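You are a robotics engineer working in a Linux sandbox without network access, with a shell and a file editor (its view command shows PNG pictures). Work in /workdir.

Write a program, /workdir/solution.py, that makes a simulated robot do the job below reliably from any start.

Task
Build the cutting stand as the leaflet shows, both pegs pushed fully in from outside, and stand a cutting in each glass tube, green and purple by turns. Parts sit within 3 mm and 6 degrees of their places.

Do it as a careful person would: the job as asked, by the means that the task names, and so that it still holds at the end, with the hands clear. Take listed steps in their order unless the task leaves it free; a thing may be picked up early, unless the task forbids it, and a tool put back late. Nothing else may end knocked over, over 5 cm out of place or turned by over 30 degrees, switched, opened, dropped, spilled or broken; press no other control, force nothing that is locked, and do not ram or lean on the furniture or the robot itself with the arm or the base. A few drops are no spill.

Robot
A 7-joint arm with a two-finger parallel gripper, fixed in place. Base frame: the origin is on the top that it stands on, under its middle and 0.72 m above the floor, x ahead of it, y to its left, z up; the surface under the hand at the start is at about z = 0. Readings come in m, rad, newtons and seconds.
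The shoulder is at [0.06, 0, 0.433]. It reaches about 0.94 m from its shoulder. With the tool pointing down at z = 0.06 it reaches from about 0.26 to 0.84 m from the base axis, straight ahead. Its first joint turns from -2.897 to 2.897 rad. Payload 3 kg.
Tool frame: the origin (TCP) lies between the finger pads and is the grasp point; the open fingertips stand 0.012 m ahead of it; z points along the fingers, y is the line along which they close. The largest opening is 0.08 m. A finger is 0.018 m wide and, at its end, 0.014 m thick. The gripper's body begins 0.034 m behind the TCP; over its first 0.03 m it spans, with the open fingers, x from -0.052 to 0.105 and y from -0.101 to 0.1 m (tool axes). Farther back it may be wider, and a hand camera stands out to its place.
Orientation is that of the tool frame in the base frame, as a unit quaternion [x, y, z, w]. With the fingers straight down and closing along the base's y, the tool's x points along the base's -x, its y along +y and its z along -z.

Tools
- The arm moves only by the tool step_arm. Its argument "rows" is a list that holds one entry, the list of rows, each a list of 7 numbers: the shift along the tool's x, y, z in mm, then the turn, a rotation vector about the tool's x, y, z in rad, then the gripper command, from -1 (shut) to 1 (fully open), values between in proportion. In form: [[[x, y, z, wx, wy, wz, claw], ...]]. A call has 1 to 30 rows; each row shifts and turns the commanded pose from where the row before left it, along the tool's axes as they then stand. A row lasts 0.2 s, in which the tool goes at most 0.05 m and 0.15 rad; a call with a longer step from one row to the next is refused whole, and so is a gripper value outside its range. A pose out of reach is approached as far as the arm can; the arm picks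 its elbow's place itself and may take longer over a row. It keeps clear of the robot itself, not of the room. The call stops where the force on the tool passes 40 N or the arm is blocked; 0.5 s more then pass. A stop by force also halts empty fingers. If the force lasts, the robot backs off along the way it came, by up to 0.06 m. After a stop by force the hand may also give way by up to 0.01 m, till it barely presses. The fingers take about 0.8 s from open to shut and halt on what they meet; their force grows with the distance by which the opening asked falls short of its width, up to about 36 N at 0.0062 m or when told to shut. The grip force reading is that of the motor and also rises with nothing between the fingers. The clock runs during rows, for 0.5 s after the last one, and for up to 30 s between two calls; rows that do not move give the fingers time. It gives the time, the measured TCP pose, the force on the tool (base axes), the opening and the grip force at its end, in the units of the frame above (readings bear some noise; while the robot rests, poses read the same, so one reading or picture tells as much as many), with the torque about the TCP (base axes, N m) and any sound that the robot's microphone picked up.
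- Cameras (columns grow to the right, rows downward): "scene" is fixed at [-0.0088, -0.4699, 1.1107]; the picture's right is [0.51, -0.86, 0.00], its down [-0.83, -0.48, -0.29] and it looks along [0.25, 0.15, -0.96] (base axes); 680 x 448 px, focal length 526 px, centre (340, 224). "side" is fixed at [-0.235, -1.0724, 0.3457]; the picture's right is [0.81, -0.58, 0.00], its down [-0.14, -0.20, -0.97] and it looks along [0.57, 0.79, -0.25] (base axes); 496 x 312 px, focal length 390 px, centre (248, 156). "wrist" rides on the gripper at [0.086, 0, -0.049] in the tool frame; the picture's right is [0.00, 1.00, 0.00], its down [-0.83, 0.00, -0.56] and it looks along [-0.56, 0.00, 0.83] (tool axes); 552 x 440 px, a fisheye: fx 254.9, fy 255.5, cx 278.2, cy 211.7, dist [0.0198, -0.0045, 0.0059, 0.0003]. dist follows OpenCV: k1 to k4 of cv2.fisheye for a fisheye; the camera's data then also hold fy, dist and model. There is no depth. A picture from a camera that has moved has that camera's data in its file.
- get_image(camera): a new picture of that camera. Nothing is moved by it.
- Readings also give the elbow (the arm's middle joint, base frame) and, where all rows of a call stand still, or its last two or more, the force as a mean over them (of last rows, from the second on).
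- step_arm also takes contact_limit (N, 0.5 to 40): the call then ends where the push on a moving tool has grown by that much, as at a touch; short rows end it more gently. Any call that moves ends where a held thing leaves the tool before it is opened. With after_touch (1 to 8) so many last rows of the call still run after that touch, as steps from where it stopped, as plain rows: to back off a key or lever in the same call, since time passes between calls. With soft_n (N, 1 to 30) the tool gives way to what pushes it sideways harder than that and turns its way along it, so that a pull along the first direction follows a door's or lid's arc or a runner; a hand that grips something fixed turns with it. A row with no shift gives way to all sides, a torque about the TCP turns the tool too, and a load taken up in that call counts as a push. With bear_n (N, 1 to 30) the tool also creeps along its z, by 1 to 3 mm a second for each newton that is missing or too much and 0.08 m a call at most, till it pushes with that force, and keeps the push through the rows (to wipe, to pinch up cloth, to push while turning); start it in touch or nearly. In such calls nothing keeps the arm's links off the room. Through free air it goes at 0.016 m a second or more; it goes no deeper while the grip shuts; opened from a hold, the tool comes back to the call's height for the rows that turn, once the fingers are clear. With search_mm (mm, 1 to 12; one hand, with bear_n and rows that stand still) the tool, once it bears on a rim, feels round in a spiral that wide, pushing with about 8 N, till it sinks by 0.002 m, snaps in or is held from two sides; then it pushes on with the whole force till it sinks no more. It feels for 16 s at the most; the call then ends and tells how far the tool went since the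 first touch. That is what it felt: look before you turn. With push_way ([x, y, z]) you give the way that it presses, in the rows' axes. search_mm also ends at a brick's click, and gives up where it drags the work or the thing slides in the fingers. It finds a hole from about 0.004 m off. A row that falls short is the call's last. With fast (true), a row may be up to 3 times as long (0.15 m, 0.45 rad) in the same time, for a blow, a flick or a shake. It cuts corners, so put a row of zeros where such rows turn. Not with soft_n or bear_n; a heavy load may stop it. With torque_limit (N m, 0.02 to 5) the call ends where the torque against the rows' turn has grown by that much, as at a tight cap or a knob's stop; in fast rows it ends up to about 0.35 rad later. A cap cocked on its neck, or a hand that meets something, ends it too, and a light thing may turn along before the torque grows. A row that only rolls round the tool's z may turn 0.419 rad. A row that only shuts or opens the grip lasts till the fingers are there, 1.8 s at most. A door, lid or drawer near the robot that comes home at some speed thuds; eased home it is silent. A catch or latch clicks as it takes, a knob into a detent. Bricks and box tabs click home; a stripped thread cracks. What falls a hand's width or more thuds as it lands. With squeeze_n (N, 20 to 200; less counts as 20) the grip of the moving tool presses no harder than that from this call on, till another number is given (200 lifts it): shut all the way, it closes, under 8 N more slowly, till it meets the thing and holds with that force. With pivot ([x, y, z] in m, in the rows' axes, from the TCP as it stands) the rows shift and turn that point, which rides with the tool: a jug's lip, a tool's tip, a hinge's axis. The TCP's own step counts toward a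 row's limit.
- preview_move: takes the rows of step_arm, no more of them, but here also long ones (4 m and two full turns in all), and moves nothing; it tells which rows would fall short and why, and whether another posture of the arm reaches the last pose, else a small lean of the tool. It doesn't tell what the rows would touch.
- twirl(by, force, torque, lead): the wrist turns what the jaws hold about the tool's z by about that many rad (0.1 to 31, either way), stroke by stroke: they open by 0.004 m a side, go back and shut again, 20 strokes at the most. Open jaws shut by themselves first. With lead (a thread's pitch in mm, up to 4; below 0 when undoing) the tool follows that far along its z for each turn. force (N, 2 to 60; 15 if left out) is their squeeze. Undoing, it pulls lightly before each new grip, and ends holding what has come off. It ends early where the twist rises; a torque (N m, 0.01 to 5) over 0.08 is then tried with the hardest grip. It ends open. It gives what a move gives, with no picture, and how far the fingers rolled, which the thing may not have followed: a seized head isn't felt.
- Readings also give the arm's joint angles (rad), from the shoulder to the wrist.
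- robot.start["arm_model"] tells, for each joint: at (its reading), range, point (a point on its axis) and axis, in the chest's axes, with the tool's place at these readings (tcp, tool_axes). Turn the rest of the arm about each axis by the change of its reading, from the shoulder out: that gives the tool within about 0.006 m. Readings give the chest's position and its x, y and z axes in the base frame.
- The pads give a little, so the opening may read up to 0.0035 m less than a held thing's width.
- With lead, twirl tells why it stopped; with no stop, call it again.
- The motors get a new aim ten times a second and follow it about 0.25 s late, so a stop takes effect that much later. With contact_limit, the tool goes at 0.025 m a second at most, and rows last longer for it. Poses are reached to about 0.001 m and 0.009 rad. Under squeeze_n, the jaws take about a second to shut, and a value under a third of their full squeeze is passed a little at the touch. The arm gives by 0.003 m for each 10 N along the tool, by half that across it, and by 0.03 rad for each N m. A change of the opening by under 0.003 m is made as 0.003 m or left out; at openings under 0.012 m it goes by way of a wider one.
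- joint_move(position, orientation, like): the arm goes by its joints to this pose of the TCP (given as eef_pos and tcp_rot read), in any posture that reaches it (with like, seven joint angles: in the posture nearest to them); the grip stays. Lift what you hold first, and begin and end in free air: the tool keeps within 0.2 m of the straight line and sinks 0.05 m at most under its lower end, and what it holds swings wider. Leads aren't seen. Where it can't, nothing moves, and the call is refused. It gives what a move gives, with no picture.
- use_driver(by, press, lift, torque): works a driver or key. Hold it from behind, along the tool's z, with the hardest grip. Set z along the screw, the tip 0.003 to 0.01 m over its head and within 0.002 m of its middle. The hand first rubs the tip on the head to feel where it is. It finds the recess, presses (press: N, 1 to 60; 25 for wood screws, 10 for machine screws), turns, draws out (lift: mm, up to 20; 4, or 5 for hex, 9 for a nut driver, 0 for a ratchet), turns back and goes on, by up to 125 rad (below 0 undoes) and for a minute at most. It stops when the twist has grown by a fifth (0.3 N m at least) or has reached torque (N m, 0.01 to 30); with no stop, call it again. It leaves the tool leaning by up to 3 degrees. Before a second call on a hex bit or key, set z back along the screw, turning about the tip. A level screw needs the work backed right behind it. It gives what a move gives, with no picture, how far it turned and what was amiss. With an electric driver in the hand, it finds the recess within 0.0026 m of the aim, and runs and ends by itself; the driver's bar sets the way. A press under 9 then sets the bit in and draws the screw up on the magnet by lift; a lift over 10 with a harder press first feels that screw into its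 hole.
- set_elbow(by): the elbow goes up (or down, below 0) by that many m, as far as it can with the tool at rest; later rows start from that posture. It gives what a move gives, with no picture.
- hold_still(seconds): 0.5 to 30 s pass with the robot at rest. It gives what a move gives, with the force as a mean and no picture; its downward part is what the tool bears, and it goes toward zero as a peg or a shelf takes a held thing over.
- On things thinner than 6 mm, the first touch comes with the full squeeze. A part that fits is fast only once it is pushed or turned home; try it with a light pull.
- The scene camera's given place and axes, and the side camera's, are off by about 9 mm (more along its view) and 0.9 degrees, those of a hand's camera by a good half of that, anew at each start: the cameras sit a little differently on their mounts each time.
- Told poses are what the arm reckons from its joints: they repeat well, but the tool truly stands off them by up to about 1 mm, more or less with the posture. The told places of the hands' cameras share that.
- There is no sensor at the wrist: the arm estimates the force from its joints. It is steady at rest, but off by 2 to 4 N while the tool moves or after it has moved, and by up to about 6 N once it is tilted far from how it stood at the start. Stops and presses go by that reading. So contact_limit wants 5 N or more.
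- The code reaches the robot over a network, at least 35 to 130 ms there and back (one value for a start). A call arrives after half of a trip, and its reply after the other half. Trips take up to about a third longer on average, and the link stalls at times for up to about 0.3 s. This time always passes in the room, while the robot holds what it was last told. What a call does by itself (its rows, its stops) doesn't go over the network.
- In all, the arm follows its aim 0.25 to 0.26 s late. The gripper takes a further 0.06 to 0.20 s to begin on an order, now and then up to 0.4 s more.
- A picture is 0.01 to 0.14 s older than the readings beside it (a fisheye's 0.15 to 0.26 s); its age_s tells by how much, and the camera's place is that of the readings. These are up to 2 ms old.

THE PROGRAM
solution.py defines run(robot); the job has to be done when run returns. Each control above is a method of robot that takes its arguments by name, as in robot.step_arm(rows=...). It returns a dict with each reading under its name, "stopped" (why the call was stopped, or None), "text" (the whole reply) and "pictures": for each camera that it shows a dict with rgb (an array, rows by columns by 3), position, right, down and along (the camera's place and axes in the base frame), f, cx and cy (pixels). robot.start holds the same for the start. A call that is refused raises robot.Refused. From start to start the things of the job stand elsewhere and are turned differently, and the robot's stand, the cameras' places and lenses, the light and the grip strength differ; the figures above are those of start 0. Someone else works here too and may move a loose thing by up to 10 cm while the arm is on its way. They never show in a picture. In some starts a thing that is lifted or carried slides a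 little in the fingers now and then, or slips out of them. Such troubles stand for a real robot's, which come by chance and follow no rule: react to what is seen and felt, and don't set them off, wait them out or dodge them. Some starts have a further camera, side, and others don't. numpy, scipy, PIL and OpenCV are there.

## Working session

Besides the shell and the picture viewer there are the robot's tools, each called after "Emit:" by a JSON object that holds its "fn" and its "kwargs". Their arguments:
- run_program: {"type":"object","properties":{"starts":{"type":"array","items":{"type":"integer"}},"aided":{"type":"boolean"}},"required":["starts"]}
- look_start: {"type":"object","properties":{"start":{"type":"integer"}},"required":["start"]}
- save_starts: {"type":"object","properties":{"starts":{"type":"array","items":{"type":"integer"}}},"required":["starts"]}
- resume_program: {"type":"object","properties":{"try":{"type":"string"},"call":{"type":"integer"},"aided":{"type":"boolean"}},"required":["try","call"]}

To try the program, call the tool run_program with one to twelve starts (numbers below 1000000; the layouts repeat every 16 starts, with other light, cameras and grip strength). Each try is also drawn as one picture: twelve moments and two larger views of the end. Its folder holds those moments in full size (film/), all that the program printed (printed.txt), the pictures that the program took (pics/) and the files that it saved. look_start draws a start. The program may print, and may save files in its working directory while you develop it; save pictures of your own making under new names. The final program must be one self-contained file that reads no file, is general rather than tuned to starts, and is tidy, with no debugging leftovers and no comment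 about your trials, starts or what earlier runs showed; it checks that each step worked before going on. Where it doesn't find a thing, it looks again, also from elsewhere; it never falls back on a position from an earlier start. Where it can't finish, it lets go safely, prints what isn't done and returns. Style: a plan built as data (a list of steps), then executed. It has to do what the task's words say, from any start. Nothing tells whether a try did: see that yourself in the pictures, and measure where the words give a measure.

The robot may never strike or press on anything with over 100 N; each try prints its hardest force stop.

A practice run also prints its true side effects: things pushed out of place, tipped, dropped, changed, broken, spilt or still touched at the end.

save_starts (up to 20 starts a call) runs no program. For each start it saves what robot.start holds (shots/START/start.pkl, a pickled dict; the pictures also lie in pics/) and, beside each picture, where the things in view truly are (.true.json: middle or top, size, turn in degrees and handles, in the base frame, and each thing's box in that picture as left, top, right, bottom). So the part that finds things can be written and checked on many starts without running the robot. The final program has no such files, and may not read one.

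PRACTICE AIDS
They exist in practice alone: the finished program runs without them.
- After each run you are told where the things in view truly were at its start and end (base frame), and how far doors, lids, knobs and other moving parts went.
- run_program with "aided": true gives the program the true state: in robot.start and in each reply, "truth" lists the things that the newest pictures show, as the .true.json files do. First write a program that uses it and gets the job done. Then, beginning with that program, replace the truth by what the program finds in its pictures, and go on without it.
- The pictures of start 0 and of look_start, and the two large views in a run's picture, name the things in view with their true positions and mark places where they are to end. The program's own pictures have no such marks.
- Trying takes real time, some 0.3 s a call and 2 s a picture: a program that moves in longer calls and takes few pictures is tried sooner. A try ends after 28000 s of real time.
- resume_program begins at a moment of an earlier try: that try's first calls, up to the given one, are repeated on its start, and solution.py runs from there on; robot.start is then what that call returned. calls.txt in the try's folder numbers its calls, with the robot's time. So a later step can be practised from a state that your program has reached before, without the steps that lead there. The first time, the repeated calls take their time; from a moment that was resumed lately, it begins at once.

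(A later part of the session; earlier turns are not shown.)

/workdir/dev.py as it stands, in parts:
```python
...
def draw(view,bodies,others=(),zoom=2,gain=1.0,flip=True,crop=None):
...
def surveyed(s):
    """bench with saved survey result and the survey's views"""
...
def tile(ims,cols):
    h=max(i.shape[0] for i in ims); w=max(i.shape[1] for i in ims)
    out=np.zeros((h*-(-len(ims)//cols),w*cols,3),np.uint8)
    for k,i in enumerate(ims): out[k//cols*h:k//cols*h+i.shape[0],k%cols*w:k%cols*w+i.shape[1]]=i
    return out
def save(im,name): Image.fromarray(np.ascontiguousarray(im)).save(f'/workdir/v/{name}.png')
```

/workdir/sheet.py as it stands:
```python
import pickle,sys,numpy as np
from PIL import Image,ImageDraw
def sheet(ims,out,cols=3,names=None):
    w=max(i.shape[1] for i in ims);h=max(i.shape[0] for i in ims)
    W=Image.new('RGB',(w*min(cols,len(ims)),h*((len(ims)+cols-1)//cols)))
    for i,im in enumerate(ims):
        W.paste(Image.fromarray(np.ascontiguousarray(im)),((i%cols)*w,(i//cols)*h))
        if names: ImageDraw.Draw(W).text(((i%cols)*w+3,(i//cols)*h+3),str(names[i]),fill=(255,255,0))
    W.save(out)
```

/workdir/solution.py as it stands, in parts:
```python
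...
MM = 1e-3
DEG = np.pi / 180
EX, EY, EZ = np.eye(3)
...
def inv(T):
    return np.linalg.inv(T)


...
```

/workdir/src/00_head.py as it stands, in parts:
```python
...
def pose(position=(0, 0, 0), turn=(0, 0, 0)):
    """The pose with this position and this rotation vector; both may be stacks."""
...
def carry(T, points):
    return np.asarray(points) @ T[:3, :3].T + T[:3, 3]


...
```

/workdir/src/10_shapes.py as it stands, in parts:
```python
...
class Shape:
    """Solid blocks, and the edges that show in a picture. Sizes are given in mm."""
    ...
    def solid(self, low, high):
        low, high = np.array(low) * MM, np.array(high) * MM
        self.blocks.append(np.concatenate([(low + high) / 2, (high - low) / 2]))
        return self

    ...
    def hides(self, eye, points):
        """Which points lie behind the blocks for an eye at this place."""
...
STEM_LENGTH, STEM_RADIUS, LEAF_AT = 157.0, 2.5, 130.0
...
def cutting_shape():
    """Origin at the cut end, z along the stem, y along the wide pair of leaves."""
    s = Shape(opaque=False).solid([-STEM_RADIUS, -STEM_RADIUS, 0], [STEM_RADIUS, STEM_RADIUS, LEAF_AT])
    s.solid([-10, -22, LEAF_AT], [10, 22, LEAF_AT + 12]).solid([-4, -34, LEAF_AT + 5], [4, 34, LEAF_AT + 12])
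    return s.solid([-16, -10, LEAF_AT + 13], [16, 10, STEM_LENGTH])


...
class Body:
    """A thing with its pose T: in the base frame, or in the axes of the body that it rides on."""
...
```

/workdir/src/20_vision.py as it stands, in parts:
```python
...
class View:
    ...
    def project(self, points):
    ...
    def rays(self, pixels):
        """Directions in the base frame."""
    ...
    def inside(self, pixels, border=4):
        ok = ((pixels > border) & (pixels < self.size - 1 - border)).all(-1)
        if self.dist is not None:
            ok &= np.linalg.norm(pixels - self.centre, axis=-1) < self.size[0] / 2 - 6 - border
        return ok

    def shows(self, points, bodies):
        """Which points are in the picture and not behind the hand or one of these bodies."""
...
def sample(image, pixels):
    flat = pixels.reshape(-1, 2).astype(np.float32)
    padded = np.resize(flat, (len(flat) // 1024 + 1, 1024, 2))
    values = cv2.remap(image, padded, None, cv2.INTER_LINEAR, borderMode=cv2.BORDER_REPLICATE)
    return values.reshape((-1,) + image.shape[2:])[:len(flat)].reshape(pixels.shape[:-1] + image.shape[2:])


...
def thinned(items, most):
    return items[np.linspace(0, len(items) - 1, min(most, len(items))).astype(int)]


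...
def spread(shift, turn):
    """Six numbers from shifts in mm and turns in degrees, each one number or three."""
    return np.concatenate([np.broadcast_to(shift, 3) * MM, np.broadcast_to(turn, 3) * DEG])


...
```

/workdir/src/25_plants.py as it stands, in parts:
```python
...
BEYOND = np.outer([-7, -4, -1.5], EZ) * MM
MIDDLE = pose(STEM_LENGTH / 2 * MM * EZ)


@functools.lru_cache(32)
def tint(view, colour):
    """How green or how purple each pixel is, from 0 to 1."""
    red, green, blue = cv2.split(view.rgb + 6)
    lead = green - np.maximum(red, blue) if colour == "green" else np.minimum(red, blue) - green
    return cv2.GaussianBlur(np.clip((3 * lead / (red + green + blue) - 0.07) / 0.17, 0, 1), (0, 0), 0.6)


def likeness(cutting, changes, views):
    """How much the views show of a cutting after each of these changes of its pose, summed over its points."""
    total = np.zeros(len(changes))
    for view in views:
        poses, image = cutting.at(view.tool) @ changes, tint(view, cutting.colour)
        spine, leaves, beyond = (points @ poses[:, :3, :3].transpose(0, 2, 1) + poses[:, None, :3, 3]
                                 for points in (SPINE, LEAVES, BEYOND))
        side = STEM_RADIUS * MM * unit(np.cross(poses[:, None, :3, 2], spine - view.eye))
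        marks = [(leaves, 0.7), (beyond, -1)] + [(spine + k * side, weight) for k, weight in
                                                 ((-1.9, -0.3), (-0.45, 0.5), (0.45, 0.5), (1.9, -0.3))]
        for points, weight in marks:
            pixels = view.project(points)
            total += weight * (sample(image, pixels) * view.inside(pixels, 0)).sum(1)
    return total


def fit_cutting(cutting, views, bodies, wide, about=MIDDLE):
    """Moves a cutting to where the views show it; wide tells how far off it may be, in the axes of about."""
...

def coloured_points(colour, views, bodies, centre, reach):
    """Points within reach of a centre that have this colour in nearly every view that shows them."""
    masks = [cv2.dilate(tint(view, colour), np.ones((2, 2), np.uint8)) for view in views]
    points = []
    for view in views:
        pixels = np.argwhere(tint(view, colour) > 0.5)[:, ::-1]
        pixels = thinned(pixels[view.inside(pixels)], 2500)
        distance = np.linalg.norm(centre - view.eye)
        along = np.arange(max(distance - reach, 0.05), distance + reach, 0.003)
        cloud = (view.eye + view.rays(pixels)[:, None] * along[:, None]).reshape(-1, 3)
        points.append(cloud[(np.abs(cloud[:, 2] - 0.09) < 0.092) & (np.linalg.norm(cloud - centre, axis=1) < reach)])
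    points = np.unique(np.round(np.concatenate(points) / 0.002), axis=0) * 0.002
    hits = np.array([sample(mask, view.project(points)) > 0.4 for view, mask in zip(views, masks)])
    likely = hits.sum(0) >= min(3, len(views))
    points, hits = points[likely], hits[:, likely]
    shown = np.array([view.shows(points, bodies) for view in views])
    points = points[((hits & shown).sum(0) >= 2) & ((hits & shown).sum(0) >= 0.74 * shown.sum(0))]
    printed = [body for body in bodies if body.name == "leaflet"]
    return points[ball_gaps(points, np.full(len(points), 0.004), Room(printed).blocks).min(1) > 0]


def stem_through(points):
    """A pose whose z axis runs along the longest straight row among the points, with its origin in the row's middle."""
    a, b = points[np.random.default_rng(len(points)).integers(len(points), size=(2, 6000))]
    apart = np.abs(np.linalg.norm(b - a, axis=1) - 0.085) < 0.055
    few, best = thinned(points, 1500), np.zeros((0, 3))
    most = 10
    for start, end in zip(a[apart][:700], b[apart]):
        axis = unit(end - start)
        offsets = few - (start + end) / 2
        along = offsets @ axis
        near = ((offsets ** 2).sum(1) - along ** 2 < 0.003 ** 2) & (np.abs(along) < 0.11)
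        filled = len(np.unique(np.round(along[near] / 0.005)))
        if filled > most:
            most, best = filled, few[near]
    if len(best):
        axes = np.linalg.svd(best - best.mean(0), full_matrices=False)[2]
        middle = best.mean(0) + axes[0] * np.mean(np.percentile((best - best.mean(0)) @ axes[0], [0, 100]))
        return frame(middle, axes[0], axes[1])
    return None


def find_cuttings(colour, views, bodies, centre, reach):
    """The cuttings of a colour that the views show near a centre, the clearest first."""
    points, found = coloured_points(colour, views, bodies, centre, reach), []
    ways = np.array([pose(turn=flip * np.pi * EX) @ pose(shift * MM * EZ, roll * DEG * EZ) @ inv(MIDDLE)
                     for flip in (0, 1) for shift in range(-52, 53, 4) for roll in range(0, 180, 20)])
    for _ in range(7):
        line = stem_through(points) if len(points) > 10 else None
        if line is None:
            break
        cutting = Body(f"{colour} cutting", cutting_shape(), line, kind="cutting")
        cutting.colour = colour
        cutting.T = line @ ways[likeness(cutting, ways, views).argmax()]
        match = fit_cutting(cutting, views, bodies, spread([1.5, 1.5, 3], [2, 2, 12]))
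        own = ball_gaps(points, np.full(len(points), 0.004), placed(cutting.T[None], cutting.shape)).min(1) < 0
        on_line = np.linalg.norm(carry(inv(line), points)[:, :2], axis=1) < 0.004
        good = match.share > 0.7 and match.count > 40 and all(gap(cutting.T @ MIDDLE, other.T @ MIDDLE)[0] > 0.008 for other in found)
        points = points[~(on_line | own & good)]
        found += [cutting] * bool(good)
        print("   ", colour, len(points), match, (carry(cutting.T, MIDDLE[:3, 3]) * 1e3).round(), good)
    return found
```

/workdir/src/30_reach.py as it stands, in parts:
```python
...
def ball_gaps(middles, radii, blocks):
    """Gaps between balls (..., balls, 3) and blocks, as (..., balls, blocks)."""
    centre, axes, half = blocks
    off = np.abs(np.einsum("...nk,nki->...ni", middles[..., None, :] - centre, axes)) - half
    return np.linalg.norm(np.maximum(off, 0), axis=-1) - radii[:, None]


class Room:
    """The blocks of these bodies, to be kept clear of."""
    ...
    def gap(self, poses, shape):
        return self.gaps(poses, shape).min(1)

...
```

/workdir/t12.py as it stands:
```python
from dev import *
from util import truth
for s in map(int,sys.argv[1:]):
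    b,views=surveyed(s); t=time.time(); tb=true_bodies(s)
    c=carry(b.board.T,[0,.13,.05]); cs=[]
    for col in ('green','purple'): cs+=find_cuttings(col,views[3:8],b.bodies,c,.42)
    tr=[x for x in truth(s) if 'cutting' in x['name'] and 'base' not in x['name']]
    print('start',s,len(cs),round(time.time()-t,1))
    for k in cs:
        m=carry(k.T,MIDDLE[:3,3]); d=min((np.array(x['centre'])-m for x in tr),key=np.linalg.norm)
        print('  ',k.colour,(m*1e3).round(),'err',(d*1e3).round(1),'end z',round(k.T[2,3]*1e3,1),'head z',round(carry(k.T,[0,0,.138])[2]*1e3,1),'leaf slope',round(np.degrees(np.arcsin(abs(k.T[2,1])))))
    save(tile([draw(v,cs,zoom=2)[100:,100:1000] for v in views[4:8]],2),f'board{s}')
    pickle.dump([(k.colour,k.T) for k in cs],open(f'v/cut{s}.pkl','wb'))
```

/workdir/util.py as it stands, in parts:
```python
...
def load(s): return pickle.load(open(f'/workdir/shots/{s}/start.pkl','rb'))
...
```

```bash
cd /workdir && python - <<'E'
p='/workdir/src/25_plants.py'
s=open(p).read()
s=s.replace('''    """Points within reach of a centre that have this colour in nearly every view that shows them."""''','''    """Points within reach of a centre that have this colour in nearly every view that shows them, and those views."""''')
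a=s.index("    shown = np.array([view.shows"); b=s.index("def stem_through")
s=s[:a]+'''    shown = np.array([view.shows(points, bodies) for view in views])
    hits &= shown
    leaflet = Room([body for body in bodies if body.name == "leaflet"])
    likely = (hits.sum(0) >= np.maximum(2, 0.74 * shown.sum(0)))
    likely &= ball_gaps(points, np.full(len(points), 0.004), leaflet.blocks).min(1) > 0
    return points[likely], hits[:, likely].T


'''+s[b:]
a=s.index("def find_cuttings")
s=s[:a]+'''def find_cuttings(colour, views, bodies, centre, reach):
    """The cuttings of a colour that the views show near a centre, the clearest first."""
    (points, hits), found = coloured_points(colour, views, bodies, centre, reach), []
    ways = np.array([pose(turn=flip * np.pi * EX) @ pose(shift * MM * EZ, roll * DEG * EZ) @ inv(MIDDLE)
                     for flip in (0, 1) for shift in range(-52, 53, 4) for roll in range(0, 180, 20)])
    for _ in range(8):
        line = stem_through(points) if len(points) > 10 else None
        if line is None:
            break
        cutting = Body(f"{colour} cutting", cutting_shape(), line, kind="cutting")
        cutting.colour = colour
        cutting.T = line @ ways[likeness(cutting, ways, views).argmax()]
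        match = fit_cutting(cutting, views, bodies, spread([1.5, 1.5, 3], [2, 2, 12]))
        new = all(gap(cutting.T @ MIDDLE, other.T @ MIDDLE)[0] > 0.008 for other in found)
        if new and match.share > 0.7 and match.count > 40:
            found.append(cutting)
            back = inv(cutting.T)
            for index, view in enumerate(views):
                hits[:, index] &= ~HALO.hides(carry(back, view.eye), carry(back, 3 * points - 2 * view.eye))
        left = (hits.sum(1) >= 2) & (np.linalg.norm(carry(inv(line), points)[:, :2], axis=1) > 0.004)
        points, hits = points[left], hits[left]
        print("   ", colour, len(points), match, (carry(cutting.T, MIDDLE[:3, 3]) * 1e3).round(), cutting in found)
    return found
'''
s=s.replace('''MIDDLE = pose(''','''HALO = Shape().solid([-6, -6, -4], [6, 6, 130]).solid([-15, -37, 125], [15, 37, 147]).solid([-19, -16, 140], [19, 16, 163])
MIDDLE = pose(''')
open(p,'w').write(s)
E
(python t12.py 0 1 2 3 4 5 6 7 > /tmp/a.txt 2>&1 &  python t12.py 8 9 10 11 12 13 14 15 > /tmp/b.txt 2>&1; wait); cat /tmp/a.txt /tmp/b.txt | sed 's/Match(share=\(....\)[0-9]*, count=/\1 /'
```

```text
    green 14226 0.91 145) [ 332. -440.   88.] True
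    green 13602 0.67 188) [ 347. -495.   84.] False
    green 13136 0.66 172) [ 349. -497.   85.] False
    green 6692 0.94 137) [ 331. -490.   88.] True
    green 866 0.97 132) [ 332. -540.   87.] True
    green 686 0.35 192) [ 460. -353.   52.] False
    green 529 0.38 167) [ 460. -328.   47.] False
    green 382 0.33 192) [ 462. -352.   57.] False
    purple 2150 0.80 172) [ 238. -696.    9.] True
    purple 162 0.78 192) [ 440. -564.   13.] True
start 0 5 7.9
   green [ 332. -440.   88.] err [-0.1 -0.2 -2. ] end z 9.5 head z 147.5 leaf slope 1
   green [ 331. -490.   88.] err [ 0.6  0.  -1.7] end z 9.3 head z 147.2 leaf slope 2
   green [ 332. -540.   87.] err [ 0.2 49.9 -1.2] end z 8.7 head z 146.6 leaf slope 1
   purple [ 238. -696.    9.] err [ 1.8  0.3 -0.8] end z 1.6 head z 14.3 leaf slope 46
   purple [ 440. -564.   13.] err [-4.4 -3.5 -0.5] end z 13.0 head z 13.8 leaf slope 82
    green 7580 0.92 218) [543. 286.   6.] True
    green 5332 0.85 218) [726. 354.  15.] True
    green 1541 0.98 165) [642. 334.  85.] True
    green 1374 0.35 158) [423. 303.  48.] False
    green 1219 0.39 138) [423. 303.  44.] False
    green 1089 0.49 85) [429. 308.  48.] False
    green 970 0.34 166) [444. 306.  71.] False
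    green 889 0.36 152) [423. 303.  49.] False
    purple 2241 0.91 230) [698. 424.  54.] True
    purple 436 0.83 230) [653. 488.   9.] True
start 1 5 6.8
   green [543. 286.   6.] err [ 1.5 -1.2  2.5] end z -0.5 head z 11.8 leaf slope 22
   green [726. 354.  15.] err [-28.6  70.4  41. ] end z 8.0 head z 20.4 leaf slope 18
   green [642. 334.  85.] err [0.1 0.1 1.3] end z 6.2 head z 144.2 leaf slope 1
   purple [698. 424.  54.] err [-1.  -0.3  2.4] end z 88.6 head z 27.0 leaf slope 35
   purple [653. 488.   9.] err [-0.8 -3.   1.8] end z 0.5 head z 15.9 leaf slope 38
    green 14561 0.83 202) [ 308. -547.   13.] True
    green 7279 0.95 136) [ 330. -667.   87.] True
    green 6813 0.66 165) [ 337. -615.  100.] False
    green 6404 0.61 189) [ 353. -613.  102.] False
    green 5970 0.53 188) [ 356. -613.   91.] False
    green 1324 0.93 138) [ 333. -616.   88.] True
    green 1118 0.33 197) [ 467. -482.   50.] False
    green 977 0.34 208) [ 463. -483.   45.] False
    purple 1076 Match(share=0.6, count=165) [ 384. -795.   12.] False
    purple 980 0.58 169) [ 384. -795.   13.] False
    purple 843 0.32 119) [ 328. -776.   13.] False
start 2 3 7.0
   green [ 308. -547.   13.] err [-0.   0.7 -0.4] end z 9.8 head z 16.0 leaf slope 19
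   green [ 330. -667.   87.] err [ 4.  49.5 -0.8] end z 8.4 head z 146.3 leaf slope 2
   green [ 333. -616.   88.] err [ 0.9 -1.  -1.8] end z 9.4 head z 147.3 leaf slope 2
    green 5481 0.84 183) [ 71. 760.  11.] True
    green 4314 0.80 191) [211. 496.  12.] True
    green 1842 0.76 187) [195. 626.  51.] True
    green 1633 0.32 168) [ 56. 691.  53.] False
    green 1467 0.32 164) [ 54. 692.  54.] False
    green 1253 0.25 160) [ 55. 618.  56.] False
    green 1132 0.33 144) [ 58. 697.  41.] False
    green 1040 0.33 168) [ 57. 691.  56.] False
    purple 2902 0.81 184) [140. 831.   9.] True
    purple 530 0.75 132) [218. 692.  86.] True
start 3 5 6.0
   green [ 71. 760.  11.] err [68.7 69.1 -2.8] end z 4.2 head z 15.9 leaf slope 15
   green [211. 496.  12.] err [ 0.9  0.6 -0.5] end z 2.1 head z 18.7 leaf slope 43
   green [195. 626.  51.] err [-0.7 -0.6 -1.4] end z 83.6 head z 27.0 leaf slope 33
   purple [140. 831.   9.] err [-0.4 -1.7 -1.1] end z 2.0 head z 14.4 leaf slope 29
   purple [218. 692.  86.] err [-0.1  0.1  0.1] end z 7.5 head z 145.4 leaf slope 1
    green 15512 0.94 230) [227. 624.  73.] True
    green 15062 0.61 185) [218. 696. 116.] False
    green 14619 0.57 174) [227. 628. 160.] False
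    green 8129 0.96 151) [223. 641.  86.] True
    green 3395 0.93 144) [219. 690.  86.] True
    green 3120 0.42 172) [ 44. 602.  57.] False
    green 2879 0.47 176) [ 71. 603.  82.] False
    green 2687 0.49 151) [ 64. 605.  85.] False
    purple 1103 0.72 132) [219. 788.  85.] True
    purple 881 0.38 208) [ 45. 731. -13.] False
    purple 714 0.36 230) [109. 675.  45.] False
start 4 4 7.2
   green [227. 624.  73.] err [-0.6 -0.1 -2. ] end z 124.9 head z 33.7 leaf slope 46
   green [223. 641.  86.] err [-1.9  0.9  0.5] end z 7.1 head z 145.0 leaf slope 1
   green [219. 690.  86.] err [  2.  -47.6  -0.5] end z 8.0 head z 145.9 leaf slope 0
   purple [219. 788.  85.] err [-1.3  1.5  0.6] end z 7.0 head z 144.9 leaf slope 1
    green 6814 0.86 217) [ 590. -231.   14.] True
    green 4156 0.85 214) [ 639. -136.   13.] True
    green 1636 0.77 184) [ 774. -123.   12.] True
    green 1438 0.43 193) [ 530. -100.  103.] False
    green 1253 0.31 204) [471. -72.  55.] False
    green 1131 0.33 195) [472. -72.  50.] False
    green 1009 0.31 195) [472. -72.  48.] False
    green 923 0.31 190) [529. -95. 106.] False
    purple 5108 0.69 132) [ 792. -220.   85.] False
    purple 4808 0.65 132) [ 840. -219.   85.] False
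    purple 4534 0.43 184) [ 780. -218.  165.] False
    purple 4286 0.45 183) [ 852. -182.  103.] False
    purple 4102 0.51 178) [ 793. -203.   92.] False
    purple 3858 0.34 172) [ 837. -277.  147.] False
    purple 3599 0.32 184) [ 787. -276.  150.] False
    purple 3397 0.40 184) [ 772. -217.  150.] False
start 5 3 8.2
   green [ 590. -231.   14.] err [-0.4  0.5  0.1] end z 10.5 head z 16.6 leaf slope 37
   green [ 639. -136.   13.] err [-0.2  1.   0.6] end z 9.6 head z 16.2 leaf slope 2
   green [ 774. -123.   12.] err [ 14.8 -94.6  73.8] end z 9.5 head z 14.3 leaf slope 25
    green 10024 0.98 163) [ 71. 670.  12.] True
    green 6899 0.93 216) [192. 564.  12.] True
    green 1609 0.97 132) [220. 700.  87.] True
    green 1390 0.33 183) [ 79. 549.  49.] False
    green 1210 0.36 184) [ 79. 542.  54.] False
    green 1066 0.39 133) [ 72. 547.  54.] False
    green 922 0.43 116) [ 75. 547.  47.] False
    green 829 0.45 129) [ 75. 547.  49.] False
    purple 2694 0.81 174) [132. 832.   8.] True
    purple 425 0.75 206) [271. 782.  12.] True
start 6 5 7.4
   green [ 71. 670.  12.] err [-0.5 -0.9  0.6] end z 10.5 head z 13.9 leaf slope 17
   green [192. 564.  12.] err [-0.   0.2  0.7] end z 9.4 head z 14.5 leaf slope 21
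   green [220. 700.  87.] err [ 48.9  82.9 -74.5] end z 8.1 head z 146.0 leaf slope 1
   purple [132. 832.   8.] err [-0.9 -1.6  0.3] end z 1.6 head z 12.4 leaf slope 28
   purple [271. 782.  12.] err [-1.9  1.3 -0.3] end z 9.9 head z 14.1 leaf slope 26
    green 7667 Match(share=0.8, count=215) [ 306. -313.   14.] True
    green 4958 0.79 202) [ 360. -253.   14.] True
    green 867 0.76 146) [ 205. -274.   88.] True
    green 706 0.31 147) [ 487. -165.   51.] False
    green 584 0.28 154) [ 485. -163.   46.] False
    purple 3277 0.67 212) [ 100. -328.   13.] False
    purple 3042 0.67 212) [ 100. -328.   13.] False
    purple 497 0.71 137) [ 171. -308.   87.] True
    purple 434 0.68 212) [ 100. -328.   12.] False
    purple 376 0.67 212) [ 100. -328.   13.] False
start 7 4 5.9
   green [ 306. -313.   14.] err [-1.1  0.  -0.5] end z 2.4 head z 22.0 leaf slope 17
   green [ 360. -253.   14.] err [-0.2 -1.7 -0.9] end z 12.0 head z 15.4 leaf slope 15
   green [ 205. -274.   88.] err [-34.2 -35.4  -1.6] end z 9.3 head z 146.9 leaf slope 2
   purple [ 171. -308.   87.] err [ 0.5 -0.5 -1. ] end z 8.6 head z 146.4 leaf slope 1
    green 7767 0.88 201) [ 315. -283.   11.] True
    green 4904 0.82 188) [ 463. -346.   60.] True
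    green 1019 0.87 192) [ 448. -415.   13.] True
    green 845 0.39 138) [ 484. -254.   50.] False
    green 700 0.33 190) [ 482. -231.   53.] False
    green 573 0.40 135) [ 477. -252.   41.] False
    purple 2388 0.75 149) [ 361. -584.   11.] True
    purple 208 0.83 132) [ 331. -491.   86.] True
start 8 5 5.5
   green [ 315. -283.   11.] err [ 0.2  0.4 -0.7] end z 1.9 head z 17.4 leaf slope 32
   green [ 463. -346.   60.] err [-14.6 -68.4 -45.5] end z 108.5 head z 22.5 leaf slope 16
   green [ 448. -415.   13.] err [-0.3  0.9  0.7] end z 9.4 head z 16.2 leaf slope 22
   purple [ 361. -584.   11.] err [1.8 3.  1.8] end z 0.8 head z 19.0 leaf slope 33
   purple [ 331. -491.   86.] err [1.1 1.4 0. ] end z 7.7 head z 145.3 leaf slope 2
    green 12576 0.87 185) [132. 659.  13.] True
    green 8547 0.95 185) [220. 553.  12.] True
    green 2023 0.98 132) [219. 690.  87.] True
    green 1791 0.38 171) [ 56. 558.  50.] False
    green 1576 0.37 172) [ 56. 559.  51.] False
    green 1388 0.33 178) [ 55. 559.  56.] False
    green 1193 0.39 112) [ 56. 535.  46.] False
    green 1058 0.37 169) [ 58. 559.  46.] False
    purple 4675 0.92 180) [268. 791.  39.] True
    purple 4262 0.61 136) [229. 720.  89.] False
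    purple 3957 0.60 138) [229. 720.  89.] False
    purple 3699 0.48 173) [230. 722.  92.] False
    purple 3468 0.45 183) [236. 721.  95.] False
    purple 3244 0.37 183) [177. 747. 120.] False
    purple 3016 0.36 184) [181. 755. 118.] False
    purple 2811 0.36 179) [166. 732. 148.] False
start 9 4 8.9
   green [132. 659.  13.] err [-0.5  1.5 -0.2] end z 2.0 head z 21.7 leaf slope 17
   green [220. 553.  12.] err [-0.3  0.5 -0.8] end z 3.9 head z 17.7 leaf slope 53
   green [219. 690.  87.] err [ 2.  47.9 -0.8] end z 8.3 head z 146.3 leaf slope 2
   purple [268. 791.  39.] err [-1.4 -1.6  0.1] end z 0.8 head z 67.8 leaf slope 6
    green 15113 0.96 209) [ 609. -166.   14.] True
    green 5908 0.87 147) [ 700. -221.   89.] True
    green 1777 0.95 137) [ 748. -220.   86.] True
    green 1583 0.39 183) [520. -69.  52.] False
    green 1436 0.41 136) [541. -68.  47.] False
    green 1305 0.34 203) [520. -72.  56.] False
    green 1184 0.37 127) [517. -70.  45.] False
    green 1062 0.33 203) [519. -69.  57.] False
    purple 669 0.85 187) [ 792. -114.    9.] True
    purple 564 0.57 173) [ 884. -230.   13.] False
    purple 477 0.35 180) [ 859. -290.   21.] False
start 10 4 7.4
   green [ 609. -166.   14.] err [-0.3 -1.1 -1.2] end z 10.7 head z 16.8 leaf slope 23
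   green [ 700. -221.   89.] err [-0.7 -1.1 -2.8] end z 10.8 head z 147.9 leaf slope 6
   green [ 748. -220.   86.] err [-49.3  -1.7  -0.2] end z 7.9 head z 145.6 leaf slope 3
   purple [ 792. -114.    9.] err [-1.7 -2.7  1.4] end z 4.2 head z 11.9 leaf slope 77
    green 12638 0.83 203) [124. 748.  14.] True
    green 7666 0.87 147) [218. 638.  86.] True
    green 2982 0.90 156) [219. 587.  87.] True
    green 2767 0.51 110) [ 61. 604.  17.] False
    green 2524 0.42 152) [ 86. 556. 102.] False
    green 2311 0.37 164) [ 64. 542.  51.] False
    green 2060 0.33 168) [ 64. 540.  54.] False
    green 1867 0.53 110) [ 62. 604.  23.] False
    purple 2814 0.73 168) [292. 770.  12.] True
    purple 526 0.77 132) [214. 737.  87.] True
start 11 5 7.3
   green [124. 748.  14.] err [ 90.3 -11.5  72.1] end z 11.7 head z 15.5 leaf slope 19
   green [218. 638.  86.] err [-0.6 -0.5 -0.1] end z 7.9 head z 145.4 leaf slope 1
   green [219. 587.  87.] err [ 0.4  0.2 -1.3] end z 8.8 head z 146.7 leaf slope 1
   purple [292. 770.  12.] err [-0.8  1.8 -0.4] end z 10.7 head z 13.6 leaf slope 27
   purple [214. 737.  87.] err [-0.1 -1.  -0.6] end z 8.2 head z 146.1 leaf slope 1
    green 4267 0.85 230) [158. 579.  25.] True
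    green 3372 0.84 217) [129. 461.  10.] True
    green 3124 0.33 180) [ 64. 654.  48.] False
    green 2876 Match(share=0.5, count=168) [108. 632.  40.] False
    green 2721 0.47 163) [107. 632.  38.] False
    green 2577 0.31 182) [157. 690.  17.] False
    green 2371 0.32 183) [ 65. 629.  53.] False
    green 2250 0.31 180) [ 66. 630.  45.] False
    purple 2461 0.90 229) [144. 685.  28.] True
    purple 463 0.81 191) [178. 842.  13.] True
start 12 4 6.7
   green [158. 579.  25.] err [-26.3  90.  -12.5] end z 29.0 head z 22.8 leaf slope 45
   green [129. 461.  10.] err [ 0.1  1.6 -1. ] end z 2.3 head z 15.9 leaf slope 18
   purple [144. 685.  28.] err [-1.1 -0.5 -1.3] end z 39.1 head z 20.0 leaf slope 35
   purple [178. 842.  13.] err [-0.4 -1.8  0.3] end z 1.8 head z 20.9 leaf slope 30
    green 11410 0.89 214) [242. 575.  12.] True
    green 6824 0.89 191) [159. 519.  12.] True
    green 2456 0.90 196) [132. 607.  12.] True
    green 2251 0.39 184) [103. 636.  79.] False
    green 1973 0.33 172) [ 63. 629.  56.] False
    green 1825 0.32 160) [ 62. 628.  52.] False
    green 1600 0.33 174) [ 67. 630.  50.] False
    green 1460 0.46 140) [102. 625.  83.] False
    purple 2549 0.83 212) [129. 754.  11.] True
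    purple 877 0.77 160) [229. 820.  12.] True
start 13 5 6.2
   green [242. 575.  12.] err [ 0.1 -1.6  0.6] end z 9.1 head z 15.0 leaf slope 23
   green [159. 519.  12.] err [-27.9  86.5   1.8] end z 0.4 head z 21.2 leaf slope 9
   green [132. 607.  12.] err [-0.9 -0.9  1.7] end z 9.9 head z 14.1 leaf slope 13
   purple [129. 754.  11.] err [-2.3  5.9  1.3] end z 12.7 head z 9.1 leaf slope 72
   purple [229. 820.  12.] err [ 0.9 -1.   0.9] end z 1.3 head z 20.2 leaf slope 24
    green 10336 0.78 216) [212. 549.  14.] True
    green 5010 0.88 149) [218. 638.  87.] True
    green 4701 0.52 176) [205. 699.  93.] False
    green 4507 0.59 174) [208. 697.  93.] False
    green 4184 0.37 188) [272. 692. 155.] False
    green 1467 0.76 141) [220. 690.  87.] True
    green 1239 0.35 176) [ 52. 586.  47.] False
    green 1074 0.39 164) [ 47. 585.  51.] False
    purple 2204 0.95 184) [ 50. 759.   9.] True
    purple 472 0.71 132) [219. 741.  87.] True
start 14 5 6.9
   green [212. 549.  14.] err [ 1.2  1.  -0.6] end z 1.2 head z 23.1 leaf slope 33
   green [218. 638.  87.] err [-0.3  1.7 -0.7] end z 8.4 head z 146.2 leaf slope 1
   green [220. 690.  87.] err [-1.5 49.3 -1.2] end z 8.8 head z 146.6 leaf slope 3
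   purple [ 50. 759.   9.] err [-0.4 -1.2 -0.5] end z 2.9 head z 12.8 leaf slope 23
   purple [219. 741.  87.] err [-0.9 -2.1 -0.7] end z 8.4 head z 146.1 leaf slope 2
    green 11194 0.94 230) [ 462. -596.   15.] True
    green 5784 0.97 201) [ 371. -471.   14.] True
    green 1567 Match(share=0.9, count=230) [ 443. -683.   14.] True
    green 1310 0.38 204) [ 469. -408.   52.] False
    green 1097 0.39 200) [ 468. -407.   50.] False
    green 911 0.32 200) [ 470. -408.   58.] False
    green 739 0.38 135) [ 469. -406.   46.] False
    green 613 0.30 210) [ 462. -404.   46.] False
    purple 2607 0.80 196) [ 393. -771.   13.] True
    purple 399 0.84 165) [ 331. -689.   87.] True
start 15 5 7.2
   green [ 462. -596.   15.] err [-0.1 -0.6 -0.9] end z 3.8 head z 23.3 leaf slope 6
   green [ 371. -471.   14.] err [-0.6 -0.7 -1. ] end z 11.0 head z 16.3 leaf slope 21
   green [ 443. -683.   14.] err [19.4 85.8  0.5] end z 9.6 head z 16.5 leaf slope 27
   purple [ 393. -771.   13.] err [ 1.2 -1.4 -0.7] end z 8.4 head z 16.0 leaf slope 67
   purple [ 331. -689.   87.] err [ 1.1 -0.1 -1.1] end z 8.6 head z 146.5 leaf slope 2
```

```bash
cd /workdir && cat > t13.py <<'E'
from dev import *
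ims=[]
for s,i in ((2,5),(5,6),(7,4),(10,7),(4,4),(14,6)):
    b,views=surveyed(s); v=views[i]
    r,g,bl=cv2.split(v.rgb+6); l=(r+g+bl)/3
    m=((r+bl)/2-g)/l
    crop=lambda im: np.clip(im[::-1,::-1][80:400,90:470],0,255).astype(np.uint8)
    ims+=[crop(v.rgb),crop(np.dstack([tint(v,'purple'),tint(v,'green'),tint(v,'purple')])*255),crop(np.dstack([m,-m,m])*255/.5)]
save(cv2.resize(tile(ims,6),None,fx=.85,fy=.85,interpolation=cv2.INTER_AREA),'tints')
E
python t13.py
```

```text
(no output)
```

View /workdir/v/tints.png

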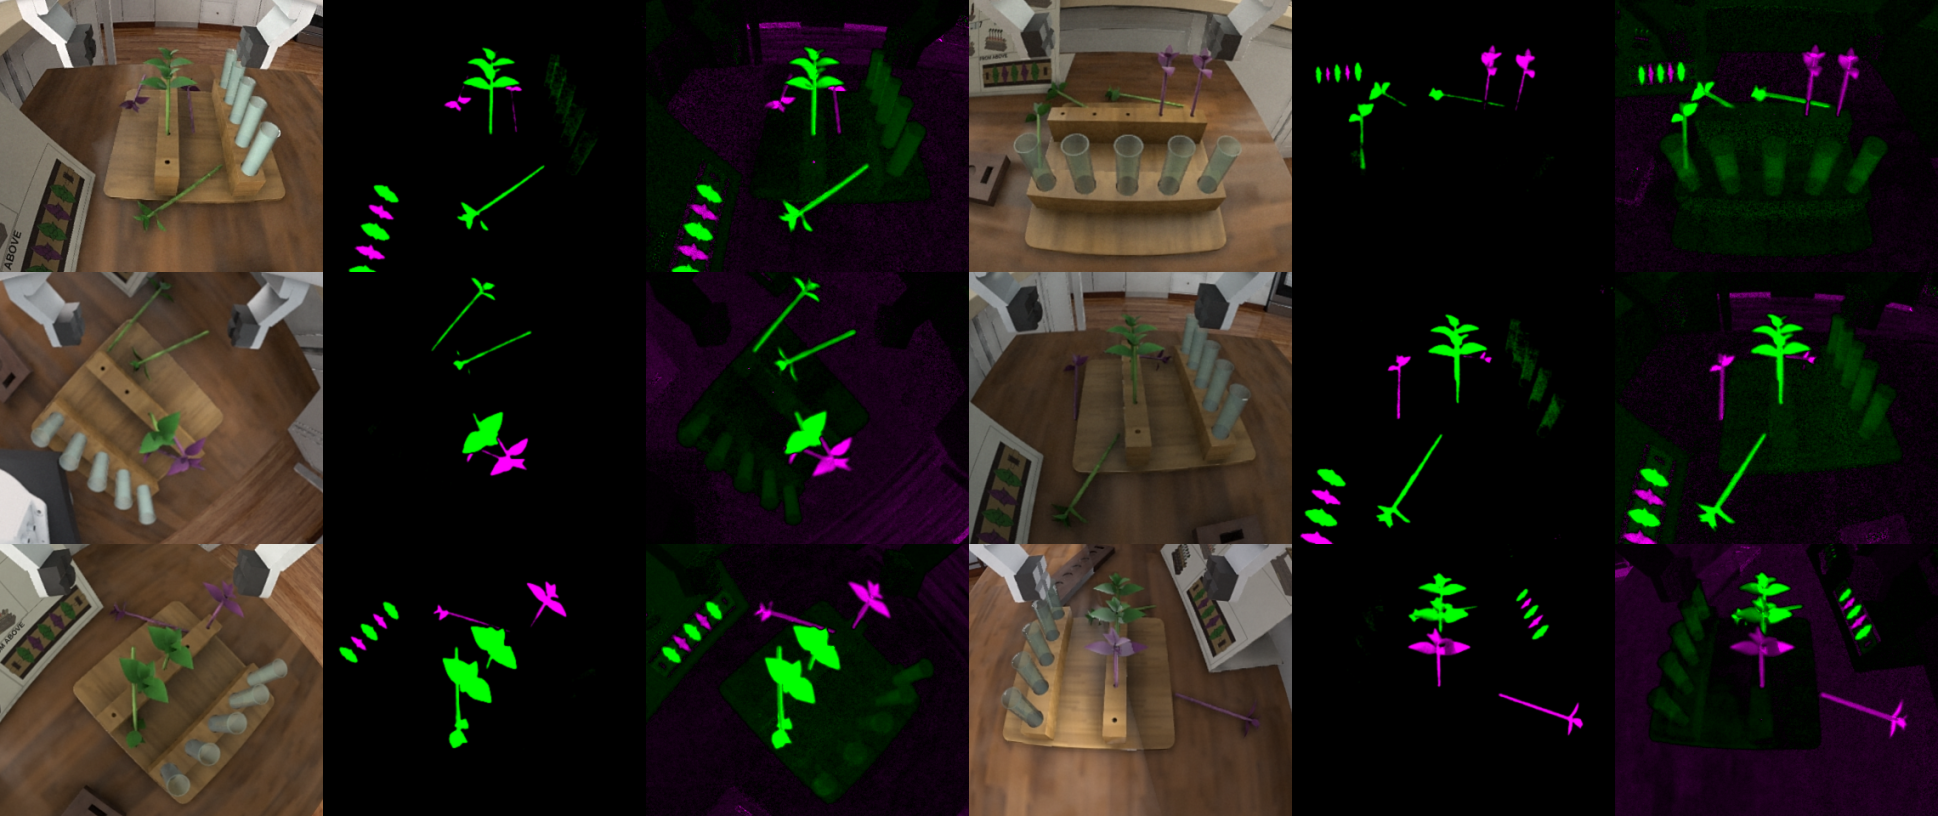

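```bash
cd /workdir && python - <<'E'
p='/workdir/src/25_plants.py'
s=open(p).read()
a=s.index("@functools.lru_cache(32)"); b=s.index("def likeness")
s=s[:a]+'''def broad(image, size):
    """The image without its bright features narrower than this."""
    return cv2.morphologyEx(image, cv2.MORPH_OPEN, cv2.getStructuringElement(cv2.MORPH_ELLIPSE, (size | 1, size | 1)))


@functools.lru_cache(32)
def tint(view, colour):
    """How green or how purple each pixel is, from 0 to 1."""
    red, green, blue = cv2.split(cv2.GaussianBlur(view.rgb, (0, 0), 0.6) + 8)
    lead = (1 if colour == "green" else -1) * (3 * green - 1.5 * (red + blue)) / (red + green + blue)
    background = broad(cv2.medianBlur(lead, 5), 15).clip(-0.1, 0.14)
    return np.clip((lead - background - 0.07) / 0.2, 0, 1)


'''+s[b:]
a=s.index("def coloured_points"); b=s.index("def stem_through")
s=s[:a]+'''def stem_points(colour, views, bodies, centre, reach):
    """Points within reach of a centre where the views agree on a thin thing of this colour, and which views do."""
    points, masks, stems = [], [], []
    for view in views:
        distance, image = np.linalg.norm(centre - view.eye), tint(view, colour)
        thin = image - broad(image, int(3 + 3 * STEM_RADIUS * MM * view.focal[0] / max(distance - 0.08, 0.06)))
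        masks.append(cv2.dilate(image, np.ones((2, 2), np.uint8)))
        stems.append(cv2.dilate(thin, np.ones((2, 2), np.uint8)))
        pixels = np.argwhere(thin > 0.45)[:, ::-1]
        pixels = thinned(pixels[view.inside(pixels)], 2500)
        along = np.arange(max(distance - reach, 0.05), distance + reach, 0.003)
        cloud = (view.eye + view.rays(pixels)[:, None] * along[:, None]).reshape(-1, 3)
        points.append(cloud[(np.abs(cloud[:, 2] - 0.09) < 0.092) & (np.linalg.norm(cloud - centre, axis=1) < reach)])
    points = np.unique(np.round(np.concatenate(points) / 0.002), axis=0) * 0.002
    hits = np.array([sample(thin, view.project(points)) > 0.35 for view, thin in zip(views, stems)])
    points, hits = points[hits.sum(0) >= 2], hits[:, hits.sum(0) >= 2]
    shown = np.array([view.shows(points, bodies) for view in views])
    coloured = np.array([sample(mask, view.project(points)) > 0.3 for view, mask in zip(views, masks)]) & shown
    leaflet = Room([body for body in bodies if body.name == "leaflet"])
    likely = ((hits & shown).sum(0) >= 2) & (coloured.sum(0) >= 0.74 * shown.sum(0))
    likely &= ball_gaps(points, np.full(len(points), 0.004), leaflet.blocks).min(1) > 0
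    return points[likely], (hits & shown)[:, likely].T


'''+s[b:]
s=s.replace("coloured_points(","stem_points(")
open(p,'w').write(s)
E
(python t12.py 0 1 2 3 4 5 6 7 > /tmp/a.txt 2>&1 &  python t12.py 8 9 10 11 12 13 14 15 > /tmp/b.txt 2>&1; wait); cat /tmp/a.txt /tmp/b.txt | sed 's/Match(share=\(....\)[0-9]*, count=/\1 /' | grep -v 'err '
```

```text
    green 12083 0.69 178) [ 348. -500.   94.] False
    green 5582 0.92 138) [ 332. -490.   87.] True
    green 2967 0.94 136) [ 332. -540.   87.] True
    green 1394 0.92 145) [ 332. -440.   88.] True
    green 1160 0.41 165) [ 459. -321.   45.] False
    green 955 0.38 152) [ 462. -321.   51.] False
    green 778 0.46 133) [ 460. -347.   48.] False
    green 682 0.36 190) [ 458. -328.   53.] False
    purple 4407 0.82 172) [ 238. -696.    9.] True
    purple 580 0.85 190) [ 434. -568.   13.] True
start 0 5 7.3
    green 9738 0.86 219) [726. 354.  15.] True
    green 4038 0.96 218) [544. 286.   7.] True
    green 1426 0.95 165) [642. 334.  85.] True
    green 1245 0.45 131) [423. 303.  46.] False
    green 1133 0.36 169) [445. 306.  70.] False
    green 994 0.44 136) [422. 304.  50.] False
    green 859 0.51 133) [449. 289.  94.] False
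    green 732 0.33 185) [470. 325. 103.] False
    purple 3764 0.87 230) [698. 424.  54.] True
    purple 829 0.79 230) [653. 488.  10.] True
    purple 704 0.34 181) [466. 295. 100.] False
    purple 595 0.40 131) [459. 307.  92.] False
start 1 5 10.2
    green 11407 0.95 201) [ 308. -547.   13.] True
    green 4367 0.93 132) [ 330. -666.   87.] True
    green 2004 0.82 142) [ 333. -616.   92.] True
    green 1789 0.45 149) [ 468. -459.   48.] False
    green 1623 0.39 177) [ 467. -463.   51.] False
    green 1506 0.36 183) [ 466. -460.   45.] False
    green 1341 0.33 182) [ 467. -463.   57.] False
    green 1189 0.38 174) [ 466. -460.   44.] False
    purple 3337 0.81 171) [ 384. -794.   13.] True
    purple 830 0.78 185) [ 279. -738.   11.] True
start 2 5 9.7
    green 9779 0.85 184) [ 73. 747.  10.] True
    green 6719 0.86 191) [210. 496.  12.] True
    green 2859 0.85 193) [195. 625.  52.] True
    green 2655 0.38 164) [ 53. 695.  51.] False
    green 2400 0.32 168) [ 55. 748.  40.] False
    green 2255 0.20 174) [ 58. 574.  65.] False
    green 2107 0.36 160) [ 54. 696.  52.] False
    green 1924 0.37 172) [ 57. 694.  56.] False
    purple 3122 0.95 184) [140. 831.   9.] True
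    purple 1219 0.77 132) [218. 692.  86.] True
    purple 1076 0.23 168) [ 62. 722.  46.] False
    purple 894 0.21 160) [ 27. 651.  97.] False
start 3 5 10.0
    green 11101 0.89 230) [227. 624.  73.] True
    green 4424 0.98 151) [223. 641.  86.] True
    green 4149 0.45 172) [ 66. 604.  89.] False
    green 3899 0.51 176) [ 72. 602.  81.] False
    green 3701 0.51 176) [ 73. 602.  80.] False
    green 2598 0.96 144) [219. 690.  86.] True
    green 2434 0.44 165) [ 43. 603.  53.] False
    green 2315 0.45 172) [ 66. 604.  89.] False
    purple 3575 0.82 203) [139. 748.  12.] True
    purple 877 0.79 132) [219. 788.  85.] True
start 4 5 9.8
    green 12449 0.98 184) [ 774. -123.   12.] True
    green 7884 0.89 217) [ 591. -232.   14.] True
    green 2072 0.98 214) [ 640. -136.   13.] True
    green 1891 0.45 192) [530. -99. 103.] False
    green 1709 0.45 151) [532. -97.  90.] False
    green 1496 Match(share=0.4, count=205) [470. -72.  50.] False
    green 1332 0.35 197) [471. -76.  43.] False
    green 1166 0.39 192) [470. -68.  54.] False
    purple 2023 0.85 132) [ 789. -220.   85.] True
    purple 878 0.91 132) [ 839. -219.   85.] True
start 5 5 9.6
    green 9720 Match(share=1.0, count=166) [ 73. 670.  13.] True
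    green 4596 0.98 215) [192. 564.  13.] True
    green 1721 0.96 132) [220. 700.  87.] True
    green 1531 0.42 177) [ 77. 543.  53.] False
    green 1324 0.37 178) [ 81. 548.  47.] False
    green 1152 0.31 121) [ 79. 521.  43.] False
    green 1014 0.36 100) [ 77. 545.  38.] False
    green 894 0.41 160) [ 98. 560. 102.] False
    purple 4507 0.82 206) [271. 782.  12.] True
    purple 808 0.89 173) [132. 832.   8.] True
start 6 5 9.0
    green 10238 0.94 215) [ 306. -313.   14.] True
    green 4191 0.98 202) [ 360. -254.   14.] True
    green 1085 0.89 146) [ 206. -273.   88.] True
    green 923 0.41 145) [ 489. -164.   52.] False
    green 801 0.37 156) [ 488. -163.   55.] False
    green 719 0.43 135) [ 475. -155.   69.] False
    green 607 0.40 152) [ 485. -160.   43.] False
    green 538 0.39 120) [ 488. -165.   49.] False
    purple 2669 0.74 212) [ 100. -328.   13.] True
    purple 675 0.84 133) [ 172. -307.   86.] True
start 7 5 11.0
    green 12697 0.95 200) [ 314. -284.   10.] True
    green 5801 0.94 192) [ 448. -416.   14.] True
    green 1643 0.89 189) [ 463. -345.   60.] True
    green 1439 0.42 180) [ 481. -231.   54.] False
    green 1232 0.45 159) [ 479. -231.   49.] False
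    green 1085 0.40 159) [ 473. -296.   35.] False
    green 944 0.51 29) [ 483. -256.   42.] False
    green 810 0.41 180) [ 481. -252.   55.] False
    purple 2597 0.88 156) [ 362. -583.   12.] True
    purple 564 0.84 132) [ 331. -490.   86.] True
start 8 5 9.5
    green 7019 0.85 185) [133. 660.  13.] True
    green 2661 0.96 183) [220. 553.  12.] True
    green 1106 0.97 132) [219. 690.  87.] True
    green 959 0.33 183) [ 54. 558.  59.] False
    green 836 0.36 147) [ 55. 560.  47.] False
    green 707 0.26 89) [ 56. 556.  38.] False
    green 594 0.34 170) [ 61. 559.  51.] False
    purple 2749 0.91 180) [268. 791.  39.] True
    purple 2525 0.36 183) [276. 737. 144.] False
    purple 2399 0.36 184) [180. 749. 124.] False
    purple 2199 0.38 183) [259. 750. 110.] False
    purple 2069 0.52 178) [235. 734.  92.] False
    purple 1975 0.36 180) [166. 731. 147.] False
    purple 1849 0.63 136) [229. 720.  89.] False
    purple 1751 0.33 184) [180. 762. 125.] False
start 9 4 8.7
    green 7736 Match(share=1.0, count=209) [ 609. -166.   14.] True
    green 2302 0.97 143) [ 698. -221.   87.] True
    green 2095 0.38 134) [516. -70.  48.] False
    green 1929 0.42 190) [543. -72.  46.] False
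    green 1779 0.35 144) [516. -73.  44.] False
    green 1658 0.40 153) [517. -70.  50.] False
    green 1545 0.45 146) [541. -66.  56.] False
    green 1430 0.38 176) [562. -91. 104.] False
    purple 2548 0.92 188) [ 788. -116.   11.] True
    purple 592 0.74 166) [ 883. -232.   13.] True
start 10 4 9.0
    green 7737 0.95 204) [123. 747.  13.] True
    green 4302 0.95 147) [218. 637.  85.] True
    green 1686 0.95 156) [219. 587.  87.] True
    green 1439 0.57 112) [ 62. 604.  23.] False
    green 1263 0.42 166) [ 90. 559. 101.] False
    green 1121 0.44 168) [ 82. 598. 104.] False
    green 956 0.39 182) [ 66. 541.  45.] False
    green 872 0.44 151) [ 85. 556. 101.] False
    purple 2492 0.91 168) [292. 770.  12.] True
    purple 1094 0.83 132) [214. 736.  86.] True
    purple 945 0.38 160) [ 86. 580. 100.] False
start 11 5 10.1
    green 8768 0.82 229) [158. 584.  24.] True
    green 5950 0.88 218) [129. 459.  12.] True
    green 5624 0.50 168) [109. 631.  40.] False
    green 5357 0.49 187) [108. 631.  42.] False
    green 5117 0.39 150) [ 63. 628.  49.] False
    green 4929 0.58 222) [132. 668.  13.] False
    green 4789 0.52 167) [109. 631.  39.] False
    green 4583 0.58 222) [132. 668.  13.] False
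    purple 4659 0.90 229) [144. 685.  29.] True
    purple 878 0.89 191) [179. 842.  13.] True
start 12 4 11.6
    green 13190 0.95 192) [159. 518.  12.] True
    green 8203 0.95 213) [242. 574.  13.] True
    green 2414 0.96 196) [132. 607.  12.] True
    green 2179 0.45 175) [ 99. 640.  78.] False
    green 1960 0.32 164) [ 62. 629.  53.] False
    green 1813 0.47 140) [105. 624.  82.] False
    green 1651 0.33 170) [ 61. 608.  56.] False
    green 1480 0.34 164) [ 65. 607.  44.] False
    purple 5295 0.94 206) [128. 760.  12.] True
    purple 1253 0.85 160) [229. 820.  12.] True
start 13 5 10.5
    green 6775 0.80 216) [212. 549.  14.] True
    green 2675 0.81 150) [218. 641.  88.] True
    green 2023 0.79 136) [220. 689.  86.] True
    green 1810 0.39 164) [ 46. 582.  50.] False
    green 1605 0.33 172) [ 53. 565.  47.] False
    green 1455 0.33 172) [ 54. 565.  48.] False
    green 1289 0.28 173) [ 53. 586.  42.] False
    green 1132 0.40 167) [ 49. 580.  55.] False
    purple 1728 0.98 184) [ 50. 759.   8.] True
    purple 1618 0.56 132) [219. 739.  87.] False
    purple 1530 0.50 136) [220. 748.  87.] False
start 14 4 9.7
    green 13417 0.91 230) [ 443. -683.   13.] True
    green 7858 0.91 220) [ 465. -597.   16.] True
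    green 2020 0.98 201) [ 370. -472.   14.] True
    green 1749 0.37 219) [ 464. -430.   50.] False
    green 1548 0.38 180) [ 464. -403.   46.] False
    green 1375 0.41 203) [ 468. -408.   53.] False
    green 1230 0.46 160) [ 469. -401.   50.] False
    green 1102 0.39 165) [ 468. -405.   52.] False
    purple 2772 0.90 192) [ 395. -770.   12.] True
    purple 854 0.90 165) [ 331. -688.   87.] True
start 15 5 10.3
```

```bash
cd /workdir && cat > t13.py <<'E'
from dev import *
ims=[]
for s in map(int,sys.argv[1:]):
    b,views=surveyed(s); cs=[]
    for col,T in pickle.load(open(f'v/cut{s}.pkl','rb')):
        k=Body('c',cutting_shape(),T); k.colour=col; cs.append(k)
    for v in views[3:8]:
        ims.append(draw(v,cs,zoom=1,gain=1.3)[70:370,90:470])
    for v in views[3:8]:
        ims.append(np.clip(np.dstack([tint(v,'purple'),tint(v,'green'),tint(v,'purple')])[::-1,::-1][70:370,90:470]*255,0,255).astype(np.uint8))
save(tile(ims,5),'tints')
E
python t13.py 9 12 14
```

```text
(no output)
```

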